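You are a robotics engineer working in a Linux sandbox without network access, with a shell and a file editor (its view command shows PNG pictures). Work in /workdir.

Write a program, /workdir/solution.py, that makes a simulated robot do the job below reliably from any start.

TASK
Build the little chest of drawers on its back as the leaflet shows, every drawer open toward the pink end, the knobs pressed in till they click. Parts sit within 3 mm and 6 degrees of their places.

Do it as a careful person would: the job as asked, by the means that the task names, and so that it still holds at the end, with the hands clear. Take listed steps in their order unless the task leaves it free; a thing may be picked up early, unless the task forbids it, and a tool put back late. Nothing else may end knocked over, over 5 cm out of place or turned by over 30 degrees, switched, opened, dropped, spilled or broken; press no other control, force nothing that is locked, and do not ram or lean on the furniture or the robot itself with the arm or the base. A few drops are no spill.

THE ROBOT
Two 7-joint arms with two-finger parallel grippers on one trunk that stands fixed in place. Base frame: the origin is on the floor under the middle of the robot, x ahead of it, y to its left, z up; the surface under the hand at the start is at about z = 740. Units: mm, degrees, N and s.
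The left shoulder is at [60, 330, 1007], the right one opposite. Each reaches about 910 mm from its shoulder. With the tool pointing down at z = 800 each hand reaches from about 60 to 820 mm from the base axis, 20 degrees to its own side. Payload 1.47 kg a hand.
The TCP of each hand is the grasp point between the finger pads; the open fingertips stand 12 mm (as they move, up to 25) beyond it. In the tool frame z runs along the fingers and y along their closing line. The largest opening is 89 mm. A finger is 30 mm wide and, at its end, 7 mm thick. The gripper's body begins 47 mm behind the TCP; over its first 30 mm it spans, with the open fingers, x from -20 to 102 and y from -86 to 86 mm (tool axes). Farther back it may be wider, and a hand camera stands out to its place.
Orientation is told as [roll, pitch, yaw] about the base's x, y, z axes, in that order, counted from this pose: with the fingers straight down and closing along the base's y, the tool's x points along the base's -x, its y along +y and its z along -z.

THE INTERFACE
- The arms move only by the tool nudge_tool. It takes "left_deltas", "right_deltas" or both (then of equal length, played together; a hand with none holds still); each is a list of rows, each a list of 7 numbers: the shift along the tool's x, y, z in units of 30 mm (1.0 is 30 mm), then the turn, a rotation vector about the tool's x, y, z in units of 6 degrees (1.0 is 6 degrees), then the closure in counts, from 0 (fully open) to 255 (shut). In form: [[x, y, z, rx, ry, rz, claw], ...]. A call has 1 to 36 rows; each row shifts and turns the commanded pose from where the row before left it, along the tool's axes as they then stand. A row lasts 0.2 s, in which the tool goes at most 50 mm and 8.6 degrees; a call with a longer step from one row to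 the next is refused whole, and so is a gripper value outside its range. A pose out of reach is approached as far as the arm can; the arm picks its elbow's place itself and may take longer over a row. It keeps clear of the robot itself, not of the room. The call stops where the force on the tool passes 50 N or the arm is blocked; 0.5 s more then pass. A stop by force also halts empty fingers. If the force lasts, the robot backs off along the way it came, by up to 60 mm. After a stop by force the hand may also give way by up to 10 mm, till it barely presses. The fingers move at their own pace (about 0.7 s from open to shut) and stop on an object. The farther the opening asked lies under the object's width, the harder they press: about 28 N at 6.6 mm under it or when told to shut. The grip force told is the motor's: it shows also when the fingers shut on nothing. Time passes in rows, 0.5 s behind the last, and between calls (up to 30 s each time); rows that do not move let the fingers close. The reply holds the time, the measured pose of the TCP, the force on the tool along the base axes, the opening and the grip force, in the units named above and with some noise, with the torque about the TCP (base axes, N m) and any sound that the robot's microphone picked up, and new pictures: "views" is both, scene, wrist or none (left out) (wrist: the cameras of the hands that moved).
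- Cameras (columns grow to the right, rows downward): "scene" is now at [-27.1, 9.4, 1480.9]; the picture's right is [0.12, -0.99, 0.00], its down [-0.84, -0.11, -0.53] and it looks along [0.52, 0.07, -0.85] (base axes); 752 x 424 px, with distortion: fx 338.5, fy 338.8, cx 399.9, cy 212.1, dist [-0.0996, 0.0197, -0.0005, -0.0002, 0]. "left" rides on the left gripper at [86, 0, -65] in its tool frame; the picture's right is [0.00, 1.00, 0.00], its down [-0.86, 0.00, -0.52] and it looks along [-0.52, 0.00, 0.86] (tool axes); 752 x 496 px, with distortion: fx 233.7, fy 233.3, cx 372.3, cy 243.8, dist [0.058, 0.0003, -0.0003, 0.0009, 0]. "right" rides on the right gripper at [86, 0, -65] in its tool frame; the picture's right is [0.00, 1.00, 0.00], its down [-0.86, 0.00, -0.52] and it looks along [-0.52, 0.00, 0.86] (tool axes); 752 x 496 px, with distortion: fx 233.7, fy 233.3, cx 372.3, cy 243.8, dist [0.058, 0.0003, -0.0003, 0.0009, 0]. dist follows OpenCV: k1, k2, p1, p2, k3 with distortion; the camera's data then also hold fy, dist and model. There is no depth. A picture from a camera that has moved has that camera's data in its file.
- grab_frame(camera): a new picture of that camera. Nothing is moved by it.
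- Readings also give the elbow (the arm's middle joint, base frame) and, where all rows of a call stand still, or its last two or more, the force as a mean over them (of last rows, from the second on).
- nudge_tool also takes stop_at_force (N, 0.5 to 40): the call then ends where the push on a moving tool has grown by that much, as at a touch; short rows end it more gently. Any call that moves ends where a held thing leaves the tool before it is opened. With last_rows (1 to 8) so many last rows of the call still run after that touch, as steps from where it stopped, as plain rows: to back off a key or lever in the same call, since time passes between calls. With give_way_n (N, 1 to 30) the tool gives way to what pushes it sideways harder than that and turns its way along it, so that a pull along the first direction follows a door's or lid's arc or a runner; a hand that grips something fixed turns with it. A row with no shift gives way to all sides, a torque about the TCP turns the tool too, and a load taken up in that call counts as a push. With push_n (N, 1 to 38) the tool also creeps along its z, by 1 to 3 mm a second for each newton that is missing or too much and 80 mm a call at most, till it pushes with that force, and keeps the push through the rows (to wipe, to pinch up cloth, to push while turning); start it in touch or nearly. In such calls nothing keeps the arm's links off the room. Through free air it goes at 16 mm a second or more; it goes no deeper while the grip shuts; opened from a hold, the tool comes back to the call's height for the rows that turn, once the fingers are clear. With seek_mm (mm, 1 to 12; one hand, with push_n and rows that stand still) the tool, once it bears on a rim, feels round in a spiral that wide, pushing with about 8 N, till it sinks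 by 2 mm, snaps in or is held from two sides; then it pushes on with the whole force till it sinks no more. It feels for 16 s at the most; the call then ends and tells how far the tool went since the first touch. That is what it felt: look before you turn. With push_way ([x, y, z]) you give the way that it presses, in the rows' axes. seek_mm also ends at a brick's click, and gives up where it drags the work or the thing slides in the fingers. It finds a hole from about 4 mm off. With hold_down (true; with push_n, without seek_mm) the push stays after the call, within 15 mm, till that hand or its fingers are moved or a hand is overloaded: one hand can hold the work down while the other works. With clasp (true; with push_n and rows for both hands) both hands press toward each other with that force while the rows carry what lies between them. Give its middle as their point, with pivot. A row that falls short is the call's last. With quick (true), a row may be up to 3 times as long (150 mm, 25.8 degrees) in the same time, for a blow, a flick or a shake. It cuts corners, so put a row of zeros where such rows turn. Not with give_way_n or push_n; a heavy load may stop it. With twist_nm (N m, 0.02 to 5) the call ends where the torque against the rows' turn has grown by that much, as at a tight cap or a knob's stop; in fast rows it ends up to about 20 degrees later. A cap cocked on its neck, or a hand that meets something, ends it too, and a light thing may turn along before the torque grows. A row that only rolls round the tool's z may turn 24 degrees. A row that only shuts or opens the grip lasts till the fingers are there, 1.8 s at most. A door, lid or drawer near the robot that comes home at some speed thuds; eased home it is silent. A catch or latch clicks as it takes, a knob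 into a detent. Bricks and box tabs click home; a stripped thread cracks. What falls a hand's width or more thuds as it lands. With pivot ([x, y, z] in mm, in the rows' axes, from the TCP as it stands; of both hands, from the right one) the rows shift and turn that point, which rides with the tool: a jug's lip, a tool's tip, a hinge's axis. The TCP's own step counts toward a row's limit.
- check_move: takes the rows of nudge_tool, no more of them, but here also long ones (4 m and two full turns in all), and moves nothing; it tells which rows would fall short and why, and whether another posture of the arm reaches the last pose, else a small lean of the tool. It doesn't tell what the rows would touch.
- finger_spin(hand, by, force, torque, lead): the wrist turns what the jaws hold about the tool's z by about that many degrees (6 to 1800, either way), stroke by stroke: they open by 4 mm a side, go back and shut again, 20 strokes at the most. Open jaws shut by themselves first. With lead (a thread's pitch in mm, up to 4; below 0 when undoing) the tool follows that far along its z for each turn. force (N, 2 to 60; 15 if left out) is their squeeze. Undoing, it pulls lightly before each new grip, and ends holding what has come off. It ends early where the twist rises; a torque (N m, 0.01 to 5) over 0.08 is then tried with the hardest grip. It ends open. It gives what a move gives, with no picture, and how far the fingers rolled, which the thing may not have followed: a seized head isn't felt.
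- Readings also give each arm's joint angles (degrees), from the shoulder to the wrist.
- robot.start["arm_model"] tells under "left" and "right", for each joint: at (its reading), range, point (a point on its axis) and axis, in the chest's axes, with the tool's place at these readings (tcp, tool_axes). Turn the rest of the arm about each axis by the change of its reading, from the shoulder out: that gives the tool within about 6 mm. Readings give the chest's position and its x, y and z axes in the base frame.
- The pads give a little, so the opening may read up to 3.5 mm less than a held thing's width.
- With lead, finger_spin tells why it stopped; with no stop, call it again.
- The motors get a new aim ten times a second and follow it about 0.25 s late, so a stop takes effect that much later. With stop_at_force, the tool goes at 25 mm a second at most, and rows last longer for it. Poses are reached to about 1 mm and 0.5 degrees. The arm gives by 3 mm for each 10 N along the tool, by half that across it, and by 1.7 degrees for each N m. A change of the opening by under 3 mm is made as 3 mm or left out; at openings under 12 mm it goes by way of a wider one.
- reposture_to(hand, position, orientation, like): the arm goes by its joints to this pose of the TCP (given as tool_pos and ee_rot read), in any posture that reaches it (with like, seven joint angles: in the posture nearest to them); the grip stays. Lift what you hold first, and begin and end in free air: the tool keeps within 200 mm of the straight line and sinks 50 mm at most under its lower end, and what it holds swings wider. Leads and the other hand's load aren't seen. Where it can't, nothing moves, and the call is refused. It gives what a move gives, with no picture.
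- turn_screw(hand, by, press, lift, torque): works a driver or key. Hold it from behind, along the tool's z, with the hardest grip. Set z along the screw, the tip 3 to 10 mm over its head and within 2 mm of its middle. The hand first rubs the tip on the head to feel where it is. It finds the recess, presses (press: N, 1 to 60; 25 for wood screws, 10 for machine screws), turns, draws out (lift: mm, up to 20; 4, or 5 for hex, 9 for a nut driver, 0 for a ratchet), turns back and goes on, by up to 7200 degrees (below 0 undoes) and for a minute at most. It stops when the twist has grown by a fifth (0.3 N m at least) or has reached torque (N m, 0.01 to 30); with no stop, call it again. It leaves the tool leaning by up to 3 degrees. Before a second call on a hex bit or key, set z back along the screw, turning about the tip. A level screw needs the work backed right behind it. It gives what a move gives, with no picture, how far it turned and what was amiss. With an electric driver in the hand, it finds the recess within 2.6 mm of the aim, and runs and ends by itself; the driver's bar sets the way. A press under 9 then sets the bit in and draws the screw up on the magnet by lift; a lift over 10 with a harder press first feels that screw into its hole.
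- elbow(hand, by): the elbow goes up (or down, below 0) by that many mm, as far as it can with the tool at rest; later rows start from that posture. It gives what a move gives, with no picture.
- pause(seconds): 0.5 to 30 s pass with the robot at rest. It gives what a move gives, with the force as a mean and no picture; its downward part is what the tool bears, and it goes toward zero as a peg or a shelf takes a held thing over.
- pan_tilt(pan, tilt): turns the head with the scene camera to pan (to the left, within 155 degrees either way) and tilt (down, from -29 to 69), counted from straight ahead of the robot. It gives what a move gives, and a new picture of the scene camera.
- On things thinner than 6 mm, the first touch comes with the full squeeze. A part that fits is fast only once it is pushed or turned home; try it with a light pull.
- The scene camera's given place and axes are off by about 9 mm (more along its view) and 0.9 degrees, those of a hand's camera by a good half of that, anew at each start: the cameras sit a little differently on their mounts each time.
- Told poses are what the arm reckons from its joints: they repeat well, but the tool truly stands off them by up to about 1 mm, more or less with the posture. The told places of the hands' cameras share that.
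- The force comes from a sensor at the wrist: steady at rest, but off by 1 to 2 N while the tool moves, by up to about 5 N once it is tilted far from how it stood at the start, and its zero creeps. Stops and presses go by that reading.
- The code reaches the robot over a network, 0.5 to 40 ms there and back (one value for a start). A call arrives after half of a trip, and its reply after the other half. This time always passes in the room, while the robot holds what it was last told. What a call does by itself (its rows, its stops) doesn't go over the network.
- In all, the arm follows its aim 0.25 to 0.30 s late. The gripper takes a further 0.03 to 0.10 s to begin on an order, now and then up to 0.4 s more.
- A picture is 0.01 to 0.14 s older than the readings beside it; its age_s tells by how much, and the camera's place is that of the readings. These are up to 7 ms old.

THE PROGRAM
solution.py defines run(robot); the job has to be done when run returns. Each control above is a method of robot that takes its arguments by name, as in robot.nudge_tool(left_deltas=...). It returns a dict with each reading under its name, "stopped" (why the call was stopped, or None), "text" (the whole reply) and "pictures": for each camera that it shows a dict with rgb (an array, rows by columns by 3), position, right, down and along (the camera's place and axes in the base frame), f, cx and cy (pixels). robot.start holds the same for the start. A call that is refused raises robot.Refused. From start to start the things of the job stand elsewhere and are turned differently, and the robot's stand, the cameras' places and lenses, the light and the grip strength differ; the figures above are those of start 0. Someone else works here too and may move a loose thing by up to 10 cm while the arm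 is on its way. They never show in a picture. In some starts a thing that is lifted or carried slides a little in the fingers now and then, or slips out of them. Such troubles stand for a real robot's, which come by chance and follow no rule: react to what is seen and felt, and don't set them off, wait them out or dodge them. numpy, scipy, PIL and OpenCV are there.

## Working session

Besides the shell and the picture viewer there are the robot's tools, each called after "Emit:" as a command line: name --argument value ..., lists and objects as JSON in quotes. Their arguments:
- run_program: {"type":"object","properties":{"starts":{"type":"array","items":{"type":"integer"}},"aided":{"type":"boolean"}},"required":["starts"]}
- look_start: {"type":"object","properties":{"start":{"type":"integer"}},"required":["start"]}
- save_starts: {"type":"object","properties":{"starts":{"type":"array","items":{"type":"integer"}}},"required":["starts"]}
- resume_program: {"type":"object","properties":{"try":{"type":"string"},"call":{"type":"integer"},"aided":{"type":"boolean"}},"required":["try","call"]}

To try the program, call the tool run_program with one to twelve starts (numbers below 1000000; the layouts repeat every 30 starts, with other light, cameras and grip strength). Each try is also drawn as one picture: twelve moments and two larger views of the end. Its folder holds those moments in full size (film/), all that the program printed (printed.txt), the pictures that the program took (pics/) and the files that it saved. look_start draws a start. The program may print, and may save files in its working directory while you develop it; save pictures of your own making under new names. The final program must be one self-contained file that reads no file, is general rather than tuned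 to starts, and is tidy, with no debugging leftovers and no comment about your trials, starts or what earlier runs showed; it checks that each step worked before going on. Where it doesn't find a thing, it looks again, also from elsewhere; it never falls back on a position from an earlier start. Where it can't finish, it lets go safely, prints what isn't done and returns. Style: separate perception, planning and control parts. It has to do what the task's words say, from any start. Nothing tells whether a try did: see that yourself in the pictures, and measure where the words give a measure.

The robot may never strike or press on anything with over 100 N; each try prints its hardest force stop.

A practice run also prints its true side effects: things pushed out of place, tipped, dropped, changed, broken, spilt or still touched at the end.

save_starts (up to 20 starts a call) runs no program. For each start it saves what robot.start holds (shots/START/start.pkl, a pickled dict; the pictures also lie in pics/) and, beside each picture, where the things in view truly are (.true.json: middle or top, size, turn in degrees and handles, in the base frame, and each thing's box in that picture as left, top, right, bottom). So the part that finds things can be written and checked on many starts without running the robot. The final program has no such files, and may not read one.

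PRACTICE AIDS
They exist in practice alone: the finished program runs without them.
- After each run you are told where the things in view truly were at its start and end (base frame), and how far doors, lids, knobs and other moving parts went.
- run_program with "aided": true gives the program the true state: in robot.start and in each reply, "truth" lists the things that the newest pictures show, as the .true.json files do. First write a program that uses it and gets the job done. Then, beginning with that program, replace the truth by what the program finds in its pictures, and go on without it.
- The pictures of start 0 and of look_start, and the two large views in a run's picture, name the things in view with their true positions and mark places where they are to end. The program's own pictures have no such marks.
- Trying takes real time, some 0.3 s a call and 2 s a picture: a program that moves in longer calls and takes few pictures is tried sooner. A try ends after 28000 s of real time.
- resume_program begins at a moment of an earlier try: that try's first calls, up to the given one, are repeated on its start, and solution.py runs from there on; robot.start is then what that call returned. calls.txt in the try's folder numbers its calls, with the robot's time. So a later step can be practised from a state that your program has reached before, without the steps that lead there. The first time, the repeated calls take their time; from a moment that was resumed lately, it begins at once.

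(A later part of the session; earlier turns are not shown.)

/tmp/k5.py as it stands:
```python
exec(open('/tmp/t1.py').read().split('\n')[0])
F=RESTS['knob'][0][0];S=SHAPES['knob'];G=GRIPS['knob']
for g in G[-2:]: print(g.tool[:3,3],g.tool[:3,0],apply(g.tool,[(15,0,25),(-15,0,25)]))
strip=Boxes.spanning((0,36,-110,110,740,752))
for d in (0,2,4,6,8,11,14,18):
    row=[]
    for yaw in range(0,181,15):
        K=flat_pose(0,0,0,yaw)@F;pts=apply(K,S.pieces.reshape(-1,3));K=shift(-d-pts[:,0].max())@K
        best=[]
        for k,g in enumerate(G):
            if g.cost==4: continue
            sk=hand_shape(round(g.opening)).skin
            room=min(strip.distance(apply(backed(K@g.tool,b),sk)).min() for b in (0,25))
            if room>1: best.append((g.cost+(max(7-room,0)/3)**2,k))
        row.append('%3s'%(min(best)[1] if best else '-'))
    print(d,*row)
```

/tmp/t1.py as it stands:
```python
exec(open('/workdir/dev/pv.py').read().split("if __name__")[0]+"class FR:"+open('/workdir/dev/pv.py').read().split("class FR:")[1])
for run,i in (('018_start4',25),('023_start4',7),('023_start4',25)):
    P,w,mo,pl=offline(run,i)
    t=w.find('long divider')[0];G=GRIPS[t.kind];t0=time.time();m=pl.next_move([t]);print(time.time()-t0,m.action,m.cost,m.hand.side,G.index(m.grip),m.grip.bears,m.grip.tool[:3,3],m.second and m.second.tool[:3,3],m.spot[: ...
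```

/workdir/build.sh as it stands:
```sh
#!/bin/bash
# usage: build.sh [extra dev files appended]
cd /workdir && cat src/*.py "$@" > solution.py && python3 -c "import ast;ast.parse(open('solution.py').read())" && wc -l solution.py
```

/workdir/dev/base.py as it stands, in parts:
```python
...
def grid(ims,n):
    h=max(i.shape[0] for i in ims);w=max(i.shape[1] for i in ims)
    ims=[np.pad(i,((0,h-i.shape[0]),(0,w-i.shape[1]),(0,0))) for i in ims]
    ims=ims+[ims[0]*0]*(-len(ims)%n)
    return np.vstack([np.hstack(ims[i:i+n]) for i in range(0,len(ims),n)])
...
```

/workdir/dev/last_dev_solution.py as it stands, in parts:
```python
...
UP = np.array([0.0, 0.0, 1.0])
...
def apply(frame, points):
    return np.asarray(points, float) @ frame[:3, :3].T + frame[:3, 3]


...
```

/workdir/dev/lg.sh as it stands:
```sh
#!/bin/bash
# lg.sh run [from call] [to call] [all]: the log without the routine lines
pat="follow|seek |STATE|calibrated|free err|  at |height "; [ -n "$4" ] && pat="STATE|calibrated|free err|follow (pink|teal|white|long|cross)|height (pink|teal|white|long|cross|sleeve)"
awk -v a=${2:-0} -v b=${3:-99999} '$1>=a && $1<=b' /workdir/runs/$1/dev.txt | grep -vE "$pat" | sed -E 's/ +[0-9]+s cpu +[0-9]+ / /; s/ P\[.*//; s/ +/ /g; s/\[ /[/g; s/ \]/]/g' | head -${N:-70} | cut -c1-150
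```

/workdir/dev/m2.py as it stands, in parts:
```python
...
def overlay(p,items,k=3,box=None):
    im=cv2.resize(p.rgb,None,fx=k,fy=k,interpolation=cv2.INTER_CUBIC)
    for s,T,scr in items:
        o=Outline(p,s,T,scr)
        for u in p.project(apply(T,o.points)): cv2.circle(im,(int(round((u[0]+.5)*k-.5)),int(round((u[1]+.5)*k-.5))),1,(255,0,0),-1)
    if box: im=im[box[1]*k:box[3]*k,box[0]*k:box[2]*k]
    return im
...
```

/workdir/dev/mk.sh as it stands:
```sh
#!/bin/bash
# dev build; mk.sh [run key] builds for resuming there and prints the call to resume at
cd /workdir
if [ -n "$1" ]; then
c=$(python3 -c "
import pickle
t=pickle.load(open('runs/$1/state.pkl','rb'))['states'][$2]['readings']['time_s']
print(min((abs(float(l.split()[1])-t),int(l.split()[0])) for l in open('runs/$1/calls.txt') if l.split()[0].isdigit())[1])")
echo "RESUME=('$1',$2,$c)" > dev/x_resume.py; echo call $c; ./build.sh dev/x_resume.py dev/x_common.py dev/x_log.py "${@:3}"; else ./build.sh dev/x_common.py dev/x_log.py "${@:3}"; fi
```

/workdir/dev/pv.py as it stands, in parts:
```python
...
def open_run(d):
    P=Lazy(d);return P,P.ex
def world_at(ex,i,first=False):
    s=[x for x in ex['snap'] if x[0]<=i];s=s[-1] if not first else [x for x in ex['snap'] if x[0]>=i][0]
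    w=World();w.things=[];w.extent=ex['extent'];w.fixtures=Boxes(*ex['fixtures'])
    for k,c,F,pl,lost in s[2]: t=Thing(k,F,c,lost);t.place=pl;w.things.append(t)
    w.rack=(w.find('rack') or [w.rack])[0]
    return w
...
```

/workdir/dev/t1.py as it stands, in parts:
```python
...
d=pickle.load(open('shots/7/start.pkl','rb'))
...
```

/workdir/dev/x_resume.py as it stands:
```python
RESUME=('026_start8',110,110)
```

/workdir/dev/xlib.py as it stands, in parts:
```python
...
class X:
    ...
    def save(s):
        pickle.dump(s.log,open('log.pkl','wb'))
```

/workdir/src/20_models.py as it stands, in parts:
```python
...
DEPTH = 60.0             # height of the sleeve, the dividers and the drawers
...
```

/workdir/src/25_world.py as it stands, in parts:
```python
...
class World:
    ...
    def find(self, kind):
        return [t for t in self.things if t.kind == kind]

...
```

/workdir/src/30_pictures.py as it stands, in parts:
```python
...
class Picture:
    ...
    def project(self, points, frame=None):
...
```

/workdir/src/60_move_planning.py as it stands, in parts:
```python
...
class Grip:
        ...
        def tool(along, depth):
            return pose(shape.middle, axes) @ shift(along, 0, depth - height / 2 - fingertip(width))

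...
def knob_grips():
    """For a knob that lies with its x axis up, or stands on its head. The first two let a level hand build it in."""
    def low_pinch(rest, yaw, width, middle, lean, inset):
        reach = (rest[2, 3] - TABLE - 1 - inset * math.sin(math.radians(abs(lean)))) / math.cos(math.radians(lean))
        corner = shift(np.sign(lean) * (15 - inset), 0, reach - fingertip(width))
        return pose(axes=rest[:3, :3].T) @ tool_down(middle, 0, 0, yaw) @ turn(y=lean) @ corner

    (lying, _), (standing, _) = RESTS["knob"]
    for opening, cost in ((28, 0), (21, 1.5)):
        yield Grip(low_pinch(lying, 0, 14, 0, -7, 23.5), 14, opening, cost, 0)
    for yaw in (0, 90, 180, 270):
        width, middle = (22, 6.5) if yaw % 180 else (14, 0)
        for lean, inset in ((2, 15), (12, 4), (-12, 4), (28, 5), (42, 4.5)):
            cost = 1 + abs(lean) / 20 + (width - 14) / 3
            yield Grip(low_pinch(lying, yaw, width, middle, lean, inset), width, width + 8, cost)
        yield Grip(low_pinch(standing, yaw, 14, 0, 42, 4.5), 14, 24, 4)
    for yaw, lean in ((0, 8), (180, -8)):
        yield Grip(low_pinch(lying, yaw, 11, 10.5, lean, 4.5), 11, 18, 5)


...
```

```bash
cd /workdir; sed -i 's/for yaw, lean in ((0, 8), (180, -8)):/for yaw, lean in ((0, -8), (180, 8)):/' src/60*; python3 /tmp/k5.py
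```

```text
[ 20.67   0.   -18.2 ] [-0.14  0.    0.99] [[ -6.17   0.    -6.82]
 [ -1.99   0.   -36.53]]
[ 20.67  -0.   -18.2 ] [ 0.14 -0.   -0.99] [[ -1.99  -0.   -36.53]
 [ -6.17   0.    -6.82]]
0   0   0   3   -   -   -  10  23   -   -  26  26   4
2   0   0   3   -   -   -  10  21   -  26  26  26   4
4   0   0   0   3   -  10  10  21  10  26  26   4   4
6   0   0   0   3   -  10  10  21  10  26  26   4   4
8   0   0   0   3  10  10  10  10  21  26   4   4   4
11   0   0   0   0  16  10  10  10  10   4   4   4   4
14   0   0   0   0  16  10  20  10  10   4   4   4   4
18   0   0   0   0   0   1   8   4   4   4   4  14   2
```

```bash
cd /workdir; dev/mk.sh; cat dev/sum.sh; tail -25 dev/x_log.py
```

```text
2886 solution.py
#!/bin/bash
# summary of a run number: failures, sounds, end
for d in /workdir/runs/$1_start*; do echo "== $(basename $d)"; grep -E "FAILED|END|Traceback|Error|REFUSED|PLAN none|spot|HEARD.*thud|STOP|LEANT" $d/dev.txt | grep -v "sank and bears" | cut -c1-${2:-170}; done
        w.extent=_S['extent'];w.fixtures=Boxes(*_S['fixtures'])
        for h,(aim,claw,park) in zip(j.rig.hands,_R['hands']): h.aim,h.claw=aim,claw;self.motion.parking[h]=park
        for k,c in cams.items(): c.correction,c.table_colour=_R['cams'][k]
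        w.clutter=Clutter.__new__(Clutter);w.clutter.grid=Grid(2.0);w.clutter.views=[]
        for d,k,m in _S['views'][:_R['nviews']]:
            p=Picture.__new__(Picture);_init(p,d,cams[k]);w.clutter.views.append((p,(m if m.ndim>1 else np.unpackbits(m).reshape(p.rgb.shape[:2])).astype(np.float32)))
        if len(_R['things'])<len(w.things):
            s=w.find('strip')[0];V=[p for p,m in w.clutter.views[:10]];self.tracker.glimpse(s,V);self.tracker.follow(s,V)
            w.clutter.views=[(p,m*(1-p.cover((w.rack.shape.boxes.moved(w.rack.pose)+s.shape.boxes.moved(s.pose)).grown(2.5)))) for p,m in w.clutter.views]
        w.clutter.add([],w)
    Scout.survey=_restore
_stage0=Job._stage
def _stage1(self,kind):
    if 'RESUME' in globals() and not self.world.loose(kind) and not _state.get('began'): return True
    _state['began']=True
    return _stage0(self,kind) and kind!=globals().get('STOP_AFTER')
Job._stage=_stage1
_run=run
def run(robot):
    try: _run(robot)
    except Exception: note(_tb.format_exc());print('EXC',_tb.format_exc()[-300:])
    finally:
        w=_state['job'].world;note('END',[str(t) for t in w.things if t.place is None])
        pickle.dump(dict(states=STATES,views=plain_views(_state['job']),extent=w.extent,fixtures=(w.fixtures.frames,w.fixtures.halves)),open('state.pkl','wb'))
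        dump_log(dict(snap=SNAP,extent=w.extent,fixtures=(w.fixtures.frames,w.fixtures.halves),clutter=None if w.clutter is None else w.clutter.field.astype(np.float16)))
```

Emit:
run_program --starts '[3,4,5,6]' --aided true

```text
start 3: the program ran to its end; ended at 1730 s after 999 calls; force stops 0; side effects: none; picture: runs/037_start3/film.png
truly, at the start (base frame, mm): gold chest back middle [508.0, 102.0, 748.0], turned -98.0 degrees; blue chest sleeve middle [393.0, 272.0, 770.0], turned 80.0 degrees; two-slot divider middle [539.0, 300.0, 776.0], turned -90.0 degrees; one-slot divider middle [576.0, 300.0, 776.0], turned -90.0 degrees; one-slot divider middle [612.0, 300.0, 776.0], turned -90.0 degrees; pink little drawer middle [363.0, -14.0, 770.0], turned -88.0 degrees; pink little drawer middle [464.0, -27.0, 770.0], turned -66.0 degrees; white little drawer middle [391.0, -89.0, 770.0], turned 5.0 degrees; white little drawer middle [476.0, -132.0, 770.0], turned -76.0 degrees; teal little drawer middle [303.0, -146.0, 770.0], turned -103.0 degrees; teal little drawer middle [410.0, -168.0, 770.0], turned -91.0 degrees; drawer knob middle [709.0, -242.0, 747.0], turned -48.0 degrees; drawer knob middle [552.0, -19.0, 747.0], turned -88.0 degrees; drawer knob middle [552.0, 204.0, 747.0], turned -10.0 degrees; drawer knob middle [463.0, -237.0, 747.0], turned -28.0 degrees; drawer knob middle [649.0, 28.0, 747.0], turned -68.0 degrees
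truly, at the end (base frame, mm): gold chest back middle [513.0, 103.0, 748.0], turned -98.0 degrees; blue chest sleeve middle [513.0, 103.0, 773.0], turned 82.0 degrees; two-slot divider middle [513.0, 103.0, 773.0], turned -8.0 degrees; one-slot divider middle [492.0, 106.0, 773.0], turned -98.0 degrees; one-slot divider middle [535.0, 100.0, 773.0], turned 82.0 degrees; pink little drawer middle [561.0, 125.0, 773.0], turned 82.0 degrees; pink little drawer middle [552.0, 68.0, 773.0], turned 82.0 degrees; white little drawer middle [509.0, 74.0, 773.0], turned 82.0 degrees; white little drawer middle [519.0, 133.0, 773.0], turned 82.0 degrees; teal little drawer middle [475.0, 139.0, 773.0], turned 82.0 degrees; teal little drawer middle [467.0, 81.0, 773.0], turned 82.0 degrees; drawer knob middle [561.0, 125.0, 808.0], turned -96.0 degrees; drawer knob middle [475.0, 139.0, 808.0], turned 177.0 degrees; drawer knob middle [509.0, 74.0, 808.0], turned -116.0 degrees; drawer knob middle [467.0, 81.0, 808.0], turned 130.0 degrees; drawer knob middle [519.0, 133.0, 808.0], turned 142.0 degrees
The chest is built.

start 4: the program ran to its end; ended at 1246 s after 754 calls; force stops 0; side effects: none; picture: runs/037_start4/film.png
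truly, at the start (base frame, mm): gold chest back middle [512.0, 169.0, 748.0], turned 99.0 degrees; blue chest sleeve middle [428.0, 375.0, 770.0], turned -110.0 degrees; two-slot divider middle [589.0, 350.0, 776.0], turned -90.0 degrees; one-slot divider middle [626.0, 350.0, 776.0], turned -90.0 degrees; one-slot divider middle [662.0, 350.0, 776.0], turned -90.0 degrees; pink little drawer middle [409.0, 2.0, 770.0], turned -100.0 degrees; pink little drawer middle [520.0, -1.0, 770.0], turned -86.0 degrees; white little drawer middle [435.0, -73.0, 770.0], turned -90.0 degrees; white little drawer middle [500.0, -92.0, 770.0], turned -92.0 degrees; teal little drawer middle [437.0, -179.0, 770.0], turned 31.0 degrees; teal little drawer middle [550.0, -193.0, 770.0], turned 26.0 degrees; drawer knob middle [612.0, -68.0, 747.0], turned 156.0 degrees; drawer knob middle [645.0, 91.0, 747.0], turned -95.0 degrees; drawer knob middle [709.0, -151.0, 747.0], turned 41.0 degrees; drawer knob middle [723.0, -108.0, 747.0], turned 106.0 degrees; drawer knob middle [695.0, -57.0, 747.0], turned -107.0 degrees
truly, at the end (base frame, mm): gold chest back middle [516.0, 174.0, 748.0], turned 100.0 degrees; blue chest sleeve middle [516.0, 175.0, 773.0], turned -80.0 degrees; two-slot divider middle [516.0, 175.0, 773.0], turned -170.0 degrees; one-slot divider middle [495.0, 171.0, 773.0], turned -80.0 degrees; one-slot divider middle [537.0, 178.0, 773.0], turned -80.0 degrees; pink little drawer middle [564.0, 154.0, 773.0], turned 100.0 degrees; pink little drawer middle [554.0, 212.0, 773.0], turned 100.0 degrees; white little drawer middle [511.0, 204.0, 773.0], turned 100.0 degrees; white little drawer middle [521.0, 146.0, 773.0], turned 101.0 degrees; teal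 little drawer middle [468.0, 195.0, 773.0], turned 100.0 degrees; teal little drawer middle [479.0, 139.0, 773.0], turned 100.0 degrees; drawer knob middle [564.0, 154.0, 808.0], turned -91.0 degrees; drawer knob middle [479.0, 139.0, 808.0], turned -34.0 degrees; drawer knob middle [511.0, 204.0, 808.0], turned 160.0 degrees; drawer knob middle [554.0, 212.0, 808.0], turned 110.0 degrees; drawer knob middle [521.0, 146.0, 808.0], turned -83.0 degrees
The chest is built.

start 5: the program ran to its end; ended at 1135 s after 683 calls; force stops 0; side effects: none; picture: runs/037_start5/film.png
truly, at the start (base frame, mm): gold chest back middle [520.0, 100.0, 748.0], turned -107.0 degrees; blue chest sleeve middle [408.0, 307.0, 770.0], turned -73.0 degrees; two-slot divider middle [539.0, 300.0, 776.0], turned -90.0 degrees; one-slot divider middle [576.0, 300.0, 776.0], turned -90.0 degrees; one-slot divider middle [612.0, 300.0, 776.0], turned -90.0 degrees; pink little drawer middle [384.0, 11.0, 770.0], turned -122.0 degrees; pink little drawer middle [473.0, -39.0, 770.0], turned 79.0 degrees; white little drawer middle [310.0, -64.0, 770.0], turned 173.0 degrees; white little drawer middle [433.0, -122.0, 770.0], turned -90.0 degrees; teal little drawer middle [429.0, -268.0, 770.0], turned 175.0 degrees; teal little drawer middle [512.0, -181.0, 770.0], turned 119.0 degrees; drawer knob middle [531.0, -54.0, 747.0], turned 21.0 degrees; drawer knob middle [519.0, -262.0, 747.0], turned 19.0 degrees; drawer knob middle [636.0, -240.0, 747.0], turned 1.0 degrees; drawer knob middle [521.0, -120.0, 747.0], turned 50.0 degrees; drawer knob middle [661.0, -201.0, 747.0], turned 57.0 degrees
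truly, at the end (base frame, mm): gold chest back middle [524.0, 101.0, 748.0], turned -106.0 degrees; blue chest sleeve middle [524.0, 101.0, 773.0], turned -106.0 degrees; two-slot divider middle [524.0, 101.0, 773.0], turned 164.0 degrees; one-slot divider middle [503.0, 107.0, 773.0], turned -106.0 degrees; one-slot divider middle [545.0, 95.0, 773.0], turned -106.0 degrees; pink little drawer middle [574.0, 117.0, 773.0], turned 74.0 degrees; pink little drawer middle [557.0, 61.0, 773.0], turned 74.0 degrees; white little drawer middle [533.0, 130.0, 773.0], turned 74.0 degrees; white little drawer middle [517.0, 73.0, 773.0], turned 74.0 degrees; teal little drawer middle [474.0, 85.0, 773.0], turned 74.0 degrees; teal little drawer middle [490.0, 141.0, 773.0], turned 74.0 degrees; drawer knob middle [517.0, 73.0, 808.0], turned -105.0 degrees; drawer knob middle [533.0, 130.0, 808.0], turned -17.0 degrees; drawer knob middle [490.0, 141.0, 808.0], turned -178.0 degrees; drawer knob middle [574.0, 117.0, 808.0], turned -106.0 degrees; drawer knob middle [557.0, 61.0, 808.0], turned -73.0 degrees
The chest is built.

start 6: the program ran to its end; ended at 1557 s after 824 calls; force stops 0; side effects: none; picture: runs/037_start6/film.png
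truly, at the start (base frame, mm): gold chest back middle [495.0, 86.0, 748.0], turned -96.0 degrees; blue chest sleeve middle [378.0, 324.0, 770.0], turned 84.0 degrees; two-slot divider middle [539.0, 300.0, 776.0], turned -90.0 degrees; one-slot divider middle [576.0, 300.0, 776.0], turned -90.0 degrees; one-slot divider middle [612.0, 300.0, 776.0], turned -90.0 degrees; pink little drawer middle [309.0, 19.0, 770.0], turned -95.0 degrees; pink little drawer middle [456.0, -36.0, 770.0], turned -70.0 degrees; white little drawer middle [327.0, -85.0, 770.0], turned -17.0 degrees; white little drawer middle [459.0, -129.0, 770.0], turned 28.0 degrees; teal little drawer middle [350.0, -190.0, 770.0], turned 159.0 degrees; teal little drawer middle [492.0, -218.0, 770.0], turned -96.0 degrees; drawer knob middle [634.0, 169.0, 747.0], turned 82.0 degrees; drawer knob middle [613.0, 34.0, 747.0], turned 9.0 degrees; drawer knob middle [480.0, 197.0, 747.0], turned 120.0 degrees; drawer knob middle [544.0, -177.0, 747.0], turned 62.0 degrees; drawer knob middle [655.0, -204.0, 747.0], turned -153.0 degrees
truly, at the end (base frame, mm): gold chest back middle [498.0, 89.0, 748.0], turned -96.0 degrees; blue chest sleeve middle [499.0, 89.0, 773.0], turned 84.0 degrees; two-slot divider middle [499.0, 89.0, 773.0], turned -6.0 degrees; one-slot divider middle [478.0, 92.0, 773.0], turned 84.0 degrees; one-slot divider middle [520.0, 87.0, 773.0], turned 84.0 degrees; pink little drawer middle [544.0, 113.0, 773.0], turned 83.0 degrees; pink little drawer middle [539.0, 55.0, 773.0], turned 84.0 degrees; white little drawer middle [502.0, 118.0, 773.0], turned 84.0 degrees; white little drawer middle [495.0, 60.0, 773.0], turned 84.0 degrees; teal little drawer middle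 [458.0, 122.0, 773.0], turned 84.0 degrees; teal little drawer middle [453.0, 64.0, 773.0], turned 84.0 degrees; drawer knob middle [544.0, 113.0, 808.0], turned -97.0 degrees; drawer knob middle [613.0, 34.0, 747.0], turned 9.0 degrees; drawer knob middle [539.0, 55.0, 808.0], turned -94.0 degrees; drawer knob middle [502.0, 118.0, 808.0], turned 143.0 degrees; drawer knob middle [453.0, 64.0, 808.0], turned 129.0 degrees
Not built in: knob
```

```bash
cd /workdir; dev/sum.sh 037 150
```

```text
== 037_start3
 276  441s cpu  56 p70  FAILED the teal drawer is not where it was
 527  870s cpu 101 p124 FAILED the knob does not find its hole
 530  873s cpu 110 p124 PLAN set down knob [512.56 134.89 873.53] right g0 c17.1 spot [ 335. -190.  747.]
 630 1046s cpu 128 p143 FAILED the knob is not where it was
 659 1109s cpu 140 p150 FAILED the knob is not where it was
 687 1169s cpu 152 p157 FAILED the knob is not where it was
 689 1172s cpu 159 p157 PLAN set down knob [ 645.92 -114.8   747.  ] left g10 c14.3 spot [ 335. -190.  747.]
 733 1247s cpu 170 p165 PLAN set down knob [551.36 203.94 747.  ] left g8 c13.7 spot [ 335. -115.  747.]
 742 1266s cpu 171 p167 FAILED the knob is not where it was
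 778 1344s cpu 192 p177 PLAN set down knob [551.53 203.77 747.  ] left g8 c13.7 spot [ 335. -115.  747.]
 784 1360s cpu 192 p179 FAILED the knob is not where it was
 803 1398s cpu 203 p184 PLAN set down knob [551.66 204.1  747.  ] left g8 c13.7 spot [ 335. -115.  747.]
 809 1414s cpu 204 p186 FAILED the knob is not where it was
 811 1417s cpu 208 p186 PLAN set down knob [551.8  -19.35 747.  ] left g3 c12.9 spot [ 335. -190.  747.]
 922 1591s cpu 226 p210 PLAN set down knob [551.68 204.04 747.  ] left g8 c13.1 spot [ 335. -115.  747.]
 928 1607s cpu 226 p212 FAILED the knob is not where it was
 947 1645s cpu 238 p217 PLAN set down knob [551.54 203.82 747.  ] left g8 c13.1 spot [ 335. -115.  747.]
 999 1730s cpu 241 p227 END ['rack', 'strip']
== 037_start4
 398  676s cpu  82 p92  STOP nudge_tool stopped in row 4 (right hand): the held thing left the tool; the commanded pose is now the measured one
 398  676s cpu  82 p92  FAILED the right hand was stopped: stopped in row 4 (right hand): the held thing left the tool; the commanded pose is now the 
 465  799s cpu 108 p105 PLAN set down knob [611.9  -67.72 747.  ] right g26 c15.0 spot [ 385. -165.  747.]
 573  961s cpu 116 p130 FAILED the knob does not find its hole
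 576  964s cpu 123 p130 PLAN set down knob [565.95 147.48 871.51] right g0 c17.0 spot [ 385. -165.  747.]
 635 1060s cpu 133 p143 PLAN set down knob [644.72  90.22 747.  ] left g2 c7.2 spot [ 385. -165.  747.]
 697 1160s cpu 139 p155 PLAN set down knob [694.76 -58.08 747.  ] right g2 c7.3 spot [ 385. -165.  747.]
 754 1246s cpu 142 p166 END ['rack', 'strip']
== 037_start5
 486  800s cpu  96 p114 FAILED the knob does not find its hole
 489  803s cpu 105 p114 PLAN set down knob [526.89 132.29 872.83] right g0 c17.2 spot [ 335. -190.  747.]
 575  952s cpu 118 p128 HEARD ['thud']
 575  952s cpu 118 p128 STOP reposture_to stopped (right hand): the held thing left the tool; the commanded pose is now the measured one
 575  952s cpu 118 p128 FAILED the right arm was stopped on its way: stopped (right hand): the held thing left the tool; the commanded pose is now the
 624 1038s cpu 131 p139 PLAN set down knob [ 635.8  -240.02  747.  ] right g15 c8.8 spot [ 335. -190.  747.]
 683 1135s cpu 134 p150 END ['rack', 'strip']
== 037_start6
 416  724s cpu  89 p97  FAILED the knob is not where it was
 445  787s cpu 104 p104 FAILED the knob is not where it was
 474  850s cpu 118 p111 FAILED the knob is not where it was
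 498  890s cpu 128 p115 PLAN set down knob [480.08 198.48 747.  ] left g3 c10.2 spot [ 335. -190.  747.]
 543  963s cpu 137 p123 PLAN set down knob [ 715.84 -168.34  747.  ] right g10 c13.9 spot [ 335. -190.  747.]
 613 1094s cpu 150 p138 FAILED the knob is not where it was
 639 1151s cpu 159 p145 FAILED the knob is not where it was
 665 1208s cpu 169 p152 FAILED the knob is not where it was
 691 1265s cpu 178 p159 FAILED the knob is not where it was
 717 1322s cpu 187 p166 FAILED the knob is not where it was
 743 1379s cpu 197 p173 FAILED the knob is not where it was
 769 1437s cpu 207 p180 FAILED the knob is not where it was
 795 1494s cpu 217 p187 FAILED the knob is not where it was
 821 1552s cpu 227 p194 FAILED the knob is not where it was
 824 1557s cpu 227 p194 END ['knob', 'rack', 'strip']
```

```bash
cd /workdir; grep -B3 "FAILED the knob is not where" runs/037_start6/dev.txt | cut -c1-170 | head -24; echo; grep -B3 "FAILED the knob is not where" runs/037_start3/dev.txt | cut -c1-170 | head -30; grep -B4 "FAILED the teal" runs/037_start3/dev.txt | cut -c1-170; for s in 3 4 5 6; do echo == $s; grep -E "PLAN build in knob|guard 3 .*|HEARD|does not find" runs/037_start$s/dev.txt | awk '/PLAN build in knob/{f=1; printf "\n%s %s:", $1, $0~/left/?"L":"R"; next} f&&/guard 3/{gsub(/.*err\[/,""); printf " %s",$3} f&&/snap/{printf " SNAP"}'; echo; done
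```

```text
 412  718s cpu  89 p95    at left [589.  30. 827.] q[  30.   32.    1.   99.   -7.   45. -136.]
 414  720s cpu  89 p96  follow knob True m0.62 d2.1/2.0 terr [2.12 1.26 0.  ] 2.0 
 416  724s cpu  89 p97  follow knob False m0.00 d0.0/0.0 terr [2.12 1.26 0.  ] 2.0 
 416  724s cpu  89 p97  FAILED the knob is not where it was
--
 441  783s cpu 103 p102   at left [589.  31. 827.] q[  30.   32.    1.   99.   -7.   45. -135.]
 443  785s cpu 103 p103 follow knob True m0.64 d1.8/2.0 terr [2.32 1.2  0.  ] 2.0 
 445  787s cpu 104 p104 follow knob False m0.00 d0.0/0.0 terr [2.32 1.2  0.  ] 2.0 
 445  787s cpu 104 p104 FAILED the knob is not where it was
--
 470  846s cpu 117 p109   at left [589.  32. 827.] q[  25.   32.    7.   99.  -12.   45. -133.]
 472  848s cpu 118 p110 follow knob True m0.63 d1.9/0.0 terr [2.2  1.61 0.  ] 1.0 
 474  850s cpu 118 p111 follow knob False m0.00 d0.0/0.0 terr [2.2  1.61 0.  ] 1.0 
 474  850s cpu 118 p111 FAILED the knob is not where it was
--
 609 1090s cpu 149 p136   at right [589.  31. 827.] q[  14.   40.   27.   89.  -27.   50. -139.]
 611 1092s cpu 149 p137 follow knob True m0.70 d0.9/2.0 terr [1.28 0.67 0.  ] 1.0 
 613 1094s cpu 150 p138 follow knob False m0.00 d0.0/0.0 terr [1.28 0.67 0.  ] 1.0 
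 613 1094s cpu 150 p138 FAILED the knob is not where it was
--
 635 1148s cpu 159 p143   at right [589.  31. 827.] q[  14.   40.   28.   89.  -27.   50. -138.]
 637 1149s cpu 159 p144 follow knob True m0.73 d0.9/0.0 terr [1.38 0.66 0.  ] 0.0 
 639 1151s cpu 159 p145 follow knob False m0.00 d0.0/0.0 terr [1.38 0.66 0.  ] 0.0 
 639 1151s cpu 159 p145 FAILED the knob is not where it was

 626 1042s cpu 128 p141   at left [552.   5. 827.] q[ 33.  30.  -2. 101.  10.  46. 115.]
 628 1044s cpu 128 p142 follow knob True m0.78 d0.3/0.0 terr [-0.14 -0.92  0.  ] 2.0 
 630 1046s cpu 128 p143 follow knob False m0.00 d0.0/0.0 terr [-0.14 -0.92  0.  ] 2.0 
 630 1046s cpu 128 p143 FAILED the knob is not where it was
--
 655 1105s cpu 140 p148   at left [551.   6. 827.] q[ 34.  29.  -2. 102.  10.  45. 118.]
 657 1107s cpu 140 p149 follow knob True m0.74 d0.6/2.0 terr [-0.14 -0.92  0.  ] 2.0 
 659 1109s cpu 140 p150 follow knob False m0.00 d0.0/0.0 terr [-0.14 -0.92  0.  ] 2.0 
 659 1109s cpu 140 p150 FAILED the knob is not where it was
--
 683 1165s cpu 151 p155   at left [551.   6. 827.] q[ 32.  29.  -0. 102.   9.  45. 118.]
 685 1166s cpu 152 p156 follow knob True m0.79 d0.8/2.0 terr [ 0.   -0.92  0.  ] 2.0 
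 687 1169s cpu 152 p157 follow knob False m0.00 d0.0/0.0 terr [ 0.   -0.92  0.  ] 2.0 
 687 1169s cpu 152 p157 FAILED the knob is not where it was
--
 738 1262s cpu 170 p165   at left [552. 207. 826.] q[ 11.  18.   2. 119.   2.  43. -86.]
 740 1264s cpu 170 p166 follow knob True m0.75 d0.1/2.0 terr [-0.64 -0.36  0.  ] 1.0 
 742 1266s cpu 171 p167 follow knob False m0.29 d0.0/0.0 terr [-0.64 -0.36  0.  ] 1.0 
 742 1266s cpu 171 p167 FAILED the knob is not where it was
--
 780 1356s cpu 192 p177   at left [552. 206. 826.] q[ 13.  18.   0. 119.   2.  43. -88.]
 782 1358s cpu 192 p178 follow knob True m0.77 d0.3/0.0 terr [-0.77 -0.23  0.  ] 0.0 
 784 1360s cpu 192 p179 follow knob False m0.22 d0.0/0.0 terr [-0.77 -0.23  0.  ] 0.0 
 784 1360s cpu 192 p179 FAILED the knob is not where it was
--
 805 1410s cpu 204 p184   at left [552. 207. 826.] q[ 12.  18.   2. 119.   2.  43. -87.]
 807 1412s cpu 204 p185 follow knob True m0.76 d0.3/2.0 terr [-0.64 -0.2   0.  ] 1.0 
 809 1414s cpu 204 p186 follow knob False m0.27 d0.0/0.0 terr [-0.64 -0.2   0.  ] 1.0 
 809 1414s cpu 204 p186 FAILED the knob is not where it was
--
 273  436s cpu  56 p69  STATE 273
 273  436s cpu  56 p69  PLAN build in teal drawer [ 409.94 -167.9   770.  ] left g0 c0.0 place [-29.5  43. ] 0
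 274  439s cpu  56 p69    at left [ 410. -168.  867.] q[54. 32.  0. 90. -0. 58. 54.]
 276  441s cpu  56 p70  follow teal drawer True m0.69 d0.4/179.6 terr [ 0.13 -0.22  0.  ] -0.1 {0.033}
 276  441s cpu  56 p70  FAILED the teal drawer is not where it was
== 3

407 R: 5.46 7.1 3.11 SNAP
438 R: 5.8 7.6 6.91 7.6 6.38 7.02 6.13 7.83 7.65 6.16 7.59 6.16 7.12 7.79 6.6 6.91 7.42 6.15 2.33
540 L: 1.59 SNAP
566 R: 5.25 7.7 7.11 7.1 6.48 7.83 5.61 2.94 SNAP
620 L:
651 L:
679 L: 2.
712 L: 1.5 SNAP 1.9
834 R: 7.06 6.9 7.01 6.39 7.48 7.4 6.74 7.04 7.13 6.61 7.45 2.16 SNAP 2.1
968 L: 1.22 SNAP
== 4

362 R: 7.48 2.1 SNAP
387 R:
419 R: 2.31 SNAP
440 L: 1.44 SNAP 1.7
488 R: 7.3 6.3 7.91 7.1 6.59 7.22 5.33 3.82 11.84 6.39 7.67 6.77 6.64 7.77 6.44 7.29 7.04 6.64 1.64
586 R: 7.59 7. 5.91 8.49 6.39 7.41 6.62 2.53 SNAP 1.8
657 R: 6.03 6.2 8.82 6.81 1.88 SNAP 2.
718 R: 6.37 3.1 SNAP
== 5

350 L: 2.1 SNAP
375 R: 1.95 SNAP
400 R: 5.58 7.9 6.2 8.2 6.49 7.51 6.93 6.54 7.73 6.19 7.48 6.87 6.65 7.96 6.21 7. 7.72 5.95 2.85
499 L: 6.29 7.5 2.31 SNAP
533 L: 2.55 SNAP
559 R:
595 R: 6.23 7. 2.61 SNAP 2.1
645 R: 7.8 2.1 SNAP
== 6

365 R: 1.85 SNAP
386 R: 0.97 SNAP
408 L:
436 L:
465 L:
476 L: 1.04 SNAP 2.
521 L: 1.46 SNAP 1.7
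567 L: 1.27 SNAP
606 R:
632 R:
658 R:
684 R:
710 R:
736 R:
762 R:
788 R:
814 R:
```

```bash
cd /workdir; N=60 dev/lg.sh 037_start3 438 475 all | cut -c1-150; cat > /tmp/k6.py <<'EOF'
exec(open('/tmp/t1.py').read().split('\n')[0])
ims=[]
for run,idx in (('037_start3',range(105,111)),('037_start5',range(95,101))):
    P,ex=open_run('runs/'+run)
    for i in idx:
        p=P[i];w=world_at(ex,i);k=min(w.find('knob'),key=lambda t:np.linalg.norm(t.middle-p.tool[:3,3]))
        c=p.project(apply(p.tool,[(-30,0,21)]))[0].astype(int)
        holes=np.array([apply(d.pose,DEPTH*UP) for d in w.find('drawer')])
        a=np.radians(np.arange(0,360,20));ring=lambda r,z:np.c_[r*np.cos(a),r*np.sin(a),0*a+z]
        im=overlay(p,[holes,apply(k.pose,np.vstack([ring(6,4.5),ring(5.3,-11.5),[(0,0,-17.5)]]))],5,[c[0]-26,c[1]-45,c[0]+26,c[1]+50]).copy();cv2.putText(im,f'{run[-6:]} {i}',(3,15),0,.5,(255,0,0));ims.append(im)
vt.save('v/a.png',grid(ims,6))
EOF
python3 /tmp/k6.py
```

```text
 438 p103 PLAN build in knob [709.26 -242.24 747.] right g0 c0.0 place [29.5 0.] 60
 441 p103 at right [693. -223. 827.] q[9. 39. 4. 86. -10. 52. -113.]
 443 p104 follow knob True m0.85 d0.0/0.0 terr [0.26 -0.24 0.] 1.0 
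 445 p105 follow knob True m0.88 d0.3/0.0 terr [0.26 -0.54 0.] 1.0 
 448 p105 shut 14.1 g18.9
 454 p105 at right [499. 144. 872.] q[72. 66. -4. 60. -71. 98. 127.]
 455 p106 held1 knob d[-0.15 1.28 -1.21 0. 0. 0.] terr [-1.5 -0.23 -0.95] 90.1
 455 p106 follow sleeve True m0.81 d0.5/0.0 terr [-0.93 -0.35 -0.09] -0.2 
 457 p107 held1 knob d[0.06 0.24 0.5 -0. 0. -0.] terr [-1.68 -0.96 -0.85] 90.1
 457 p107 follow sleeve True m0.83 d0.4/0.0 terr [-0.85 -0.69 -0.09] -0.3 
 459 p107 guard 3 stop err[-0.38 0.05 5.8 -0.18 -0.24 0.08] F[-1.1 -0.5 0.8]
 461 p108 held1 knob d[-0.13 -0.13 -1.05 0. 0. 0.] terr [-2.73 0.49 0.45] 90.1
 461 p108 follow sleeve True m0.82 d0.5/0.1 terr [-0.64 -0.27 -0.09] -0.3 
 463 p108 guard 3 stop err[0.22 0.18 7.6 -0.21 -0.34 0.19] F[-1.2 -0.2 0.3]
 465 p109 held1 knob d[0.07 -0.12 0.54 -0. 0. 0.] terr [-1.92 0.04 -0.15] 90.1
 465 p109 follow sleeve True m0.82 d0.1/0.0 terr [-0.69 -0.36 -0.09] -0.3 
 467 p109 guard 3 stop err[0.01 0.3 6.91 -0.23 -0.33 -0.04] F[-1. -0.2 0.5]
 469 p110 held1 knob d[-0.02 0.15 -0.2 -0. -0. 0.] terr [-2.25 -0.23 0.64] 90.1
 469 p110 follow sleeve True m0.83 d0.1/0.0 terr [-0.75 -0.25 -0.09] -0.3 
 471 p110 guard 3 stop err[-0.05 0.19 7.6 0.13 0.15 0.14] F[-0.9 -0.3 0.5]
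 473 p111 held1 knob d[0.1 -0.27 0.74 0. -0. -0.] terr [-1.6 -0.74 -0.64] 89.3
 473 p111 follow sleeve True m0.82 d0.2/0.0 terr [-0.8 -0.48 -0.09] -0.2 
 475 p111 guard 3 stop err[-0.63 0.46 6.38 0.12 0.03 0.17] F[-1.2 -0.6 0.1]
```

View /workdir/v/a.png

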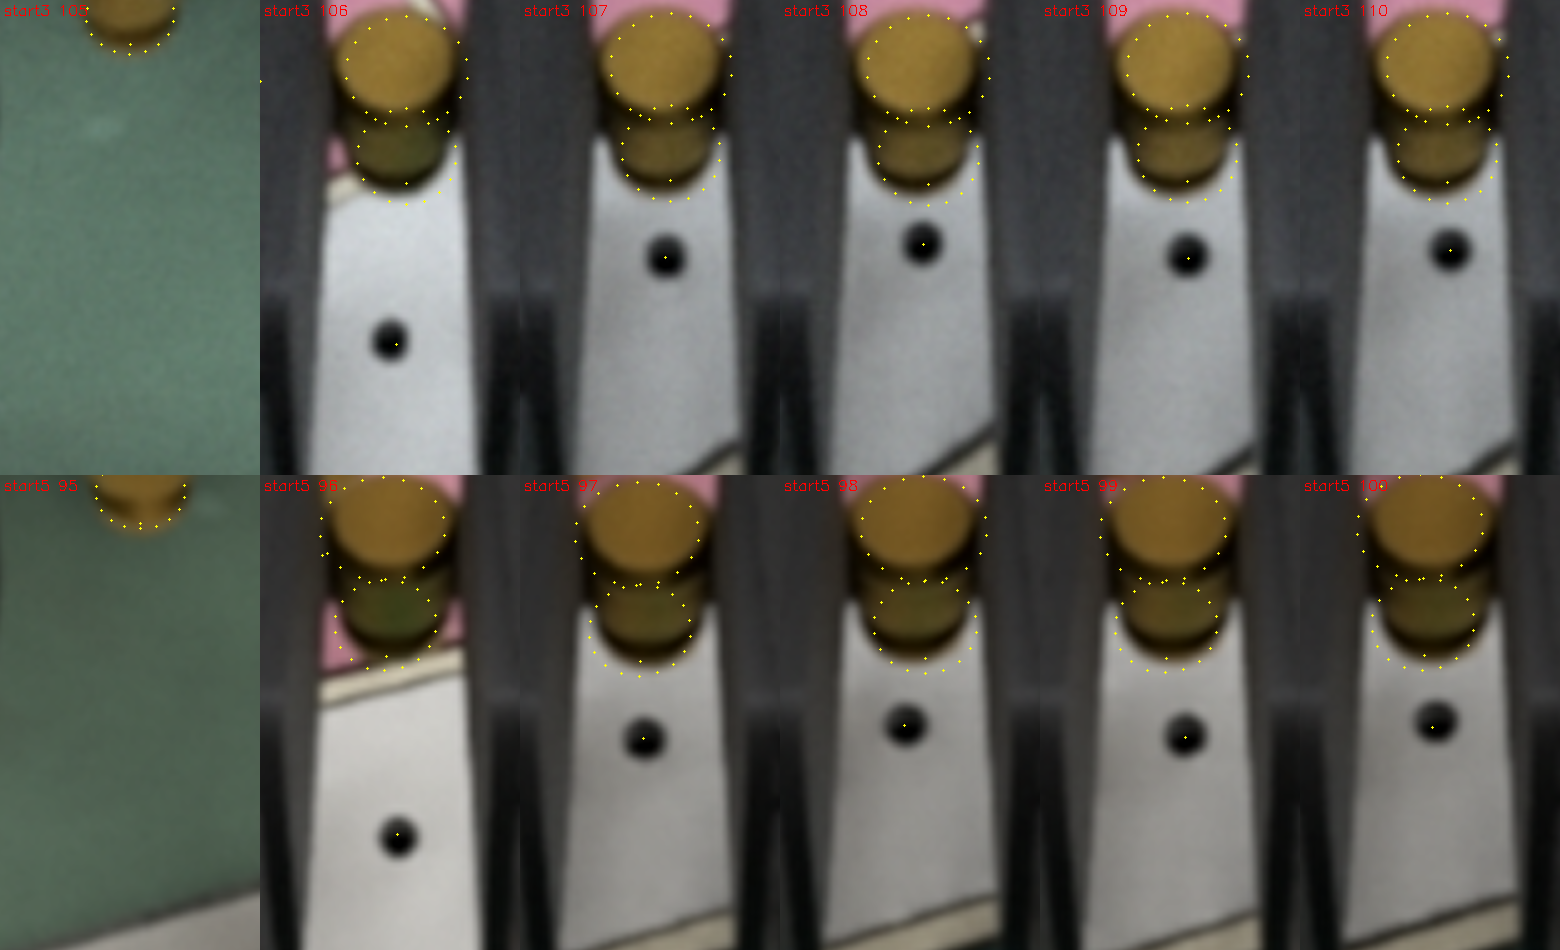

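```bash
cd /workdir; sed -n 150,251p src/30_pictures.py
```

```text
    def edge_strength(self, pixels, normals, blur=0.0):
        """How plainly an edge across each normal shows at the pixels, or within about `blur` of them; from 0 to 1."""
        if blur not in self._tensors:
            gx, gy = (cv2.Sobel(self.smooth, cv2.CV_32F, dx, 1 - dx, scale=1 / 8) for dx in (1, 0))
            tensor = np.dstack([(gx * gx).sum(2), (gx * gy).sum(2), (gy * gy).sum(2)])
            self._tensors[blur] = cv2.GaussianBlur(tensor, (0, 0), blur) * math.hypot(1, blur) if blur else tensor
        xx, xy, yy = np.moveaxis(sample(self._tensors[blur], pixels), -1, 0)
        nx, ny = normals[..., 0], normals[..., 1]
        across = np.maximum(xx * nx * nx + 2 * xy * nx * ny + yy * ny * ny, 0)
        strength = np.maximum(np.sqrt(across) - np.sqrt(np.maximum(xx + yy - across, 0)), 0)
        return strength / (strength + 8)


class Outline:
    """The edge points of a shape that one picture shows, and where they were found in it."""

    def __init__(self, picture, shape, frame, screens=None):
        self.picture = picture
        points, tangents = shape.points, shape.tangents
        blocks = shape.boxes.grown(-0.2).moved(frame)
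        seen = picture.shows(apply(frame, points), blocks + screens if screens else blocks)
        points, tangents = points[seen], tangents[seen]
        along = picture.project(apply(frame, points + tangents)) - picture.project(apply(frame, points))
        scale = picture.focal[0] / np.linalg.norm(apply(frame, points) - picture.eye, axis=1)
        clear = np.linalg.norm(along, axis=1) > 0.25 * scale
        self.points, self.along = points[clear], unit(along[clear])
        self.normals = self.along[:, ::-1] * (1, -1)
        self.found = self.weights = np.zeros(len(self.points))

    def strength(self, frames):
        """The summed edge strength for each of many poses."""
        return self.picture.edge_strength(self.picture.project(apply_each(frames, self.points)), self.normals).sum(1)

    def match(self, frame, reach):
        """Looks for the edges within `reach` pixels across the model's edges."""
        if not len(self.points):
            return self
        pixels = self.picture.project(apply(frame, self.points))
        steps = np.arange(-reach - 1, reach + 1.01, 0.5)
        grid = (pixels[:, None, None] + steps[:, None, None] * self.normals[:, None, None]
                + np.array([-1.5, -0.5, 0.5, 1.5])[:, None] * self.along[:, None, None])
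        profile = sample(self.picture.smooth, grid).mean(2)
        slope = np.linalg.norm(profile[:, 2:] - profile[:, :-2], axis=2)
        middle = slope[:, 1:-1]
        peaks = (middle >= slope[:, :-2]) & (middle >= slope[:, 2:])
        merit = peaks * np.sqrt(middle) * np.exp(-0.5 * (steps[2:-2] / (0.7 * reach)) ** 2)
        rows, best = np.arange(len(pixels)), merit.argmax(1)
        before, top, after = (slope[rows, best + k] for k in range(3))
        offset = steps[best + 2] + 0.25 * np.clip((after - before) / np.maximum(2 * top - before - after, 1e-6), -1, 1)
        self.found = (pixels * self.normals).sum(1) + offset
        self.weights = peaks[rows, best] * np.clip((top - 2.5) / 8, 0, 1)
        return self

    def errors(self, frame, camera_frame=None):
        """How many pixels each model edge lies off the edge found."""
        return (self.picture.project(apply(frame, self.points), camera_frame) * self.normals).sum(1) - self.found


def minimise(errors, weights, spread, start=None, rounds=4, tolerance=0.5):
    """Robust least squares on pixel errors; `spread` is how far each unknown may be from zero."""
    spread = np.asarray(spread, float)
    values = np.zeros(len(spread)) if start is None else np.array(start, float)
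    free = np.flatnonzero(spread > 0)
    base = errors(values)
    slopes = np.stack([(errors(values + 0.01 * np.eye(len(values))[k]) - base) / 0.01 for k in free], 1)
    step = np.zeros(len(free))
    for _ in range(rounds):
        trust = weights / (1 + ((base + slopes @ step) / tolerance) ** 2)
        normal = slopes.T @ (slopes * trust[:, None]) + np.diag(spread[free] ** -2.0)
        step = -np.linalg.solve(normal, slopes.T @ (trust * base) + values[free] / spread[free] ** 2)
    values[free] += step
    return values


def search_pose(pictures, shape, frame, pivot, ranges, screens=None):
    """The pose with the plainest edges among offsets in the pivot's axes; ranges: {axis: (half span, step)}."""
    outlines = [Outline(p, shape, frame, screens) for p in pictures]
    ticks = [np.arange(-ranges[k][0], ranges[k][0] + 1e-6, ranges[k][1]) if k in ranges else [0.0] for k in range(6)]
    frames = pivot @ twists(np.array(list(itertools.product(*ticks)))) @ inverse(pivot) @ frame
    batches = np.array_split(frames, len(frames) // 500 + 1)
    merit = sum(np.concatenate([o.strength(b) for b in batches]) for o in outlines if len(o.points))
    return frames[np.argmax(merit)] if np.ndim(merit) else frame


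def fit_pose(pictures, shape, frame, pivot, spread, screens=None, prior=None):
    """Refines a pose on the edges, by offsets in the pivot's axes. Gives it with the share of the edges that agree."""
    local = inverse(pivot) @ (frame if prior is None else prior)
    offset = inverse(pivot) @ frame @ inverse(local)
    values = np.r_[offset[:3, 3], rotation_vector(offset)]
    for reach in (2.5, 1.5, 1.5):
        outlines = [Outline(p, shape, frame, screens).match(frame, reach) for p in pictures]
        if sum(len(o.points) for o in outlines) < 12:
            return frame, 0.0
        weights = np.concatenate([o.weights for o in outlines])

        def errors(v, outlines=outlines):
            return np.concatenate([o.errors(pivot @ twist(v) @ local) for o in outlines])

        values = minimise(errors, weights, spread, values)
        frame = pivot @ twist(values) @ local
    return frame, float(np.mean((np.abs(errors(values)) < 0.8) & (weights > 0.15)))
```

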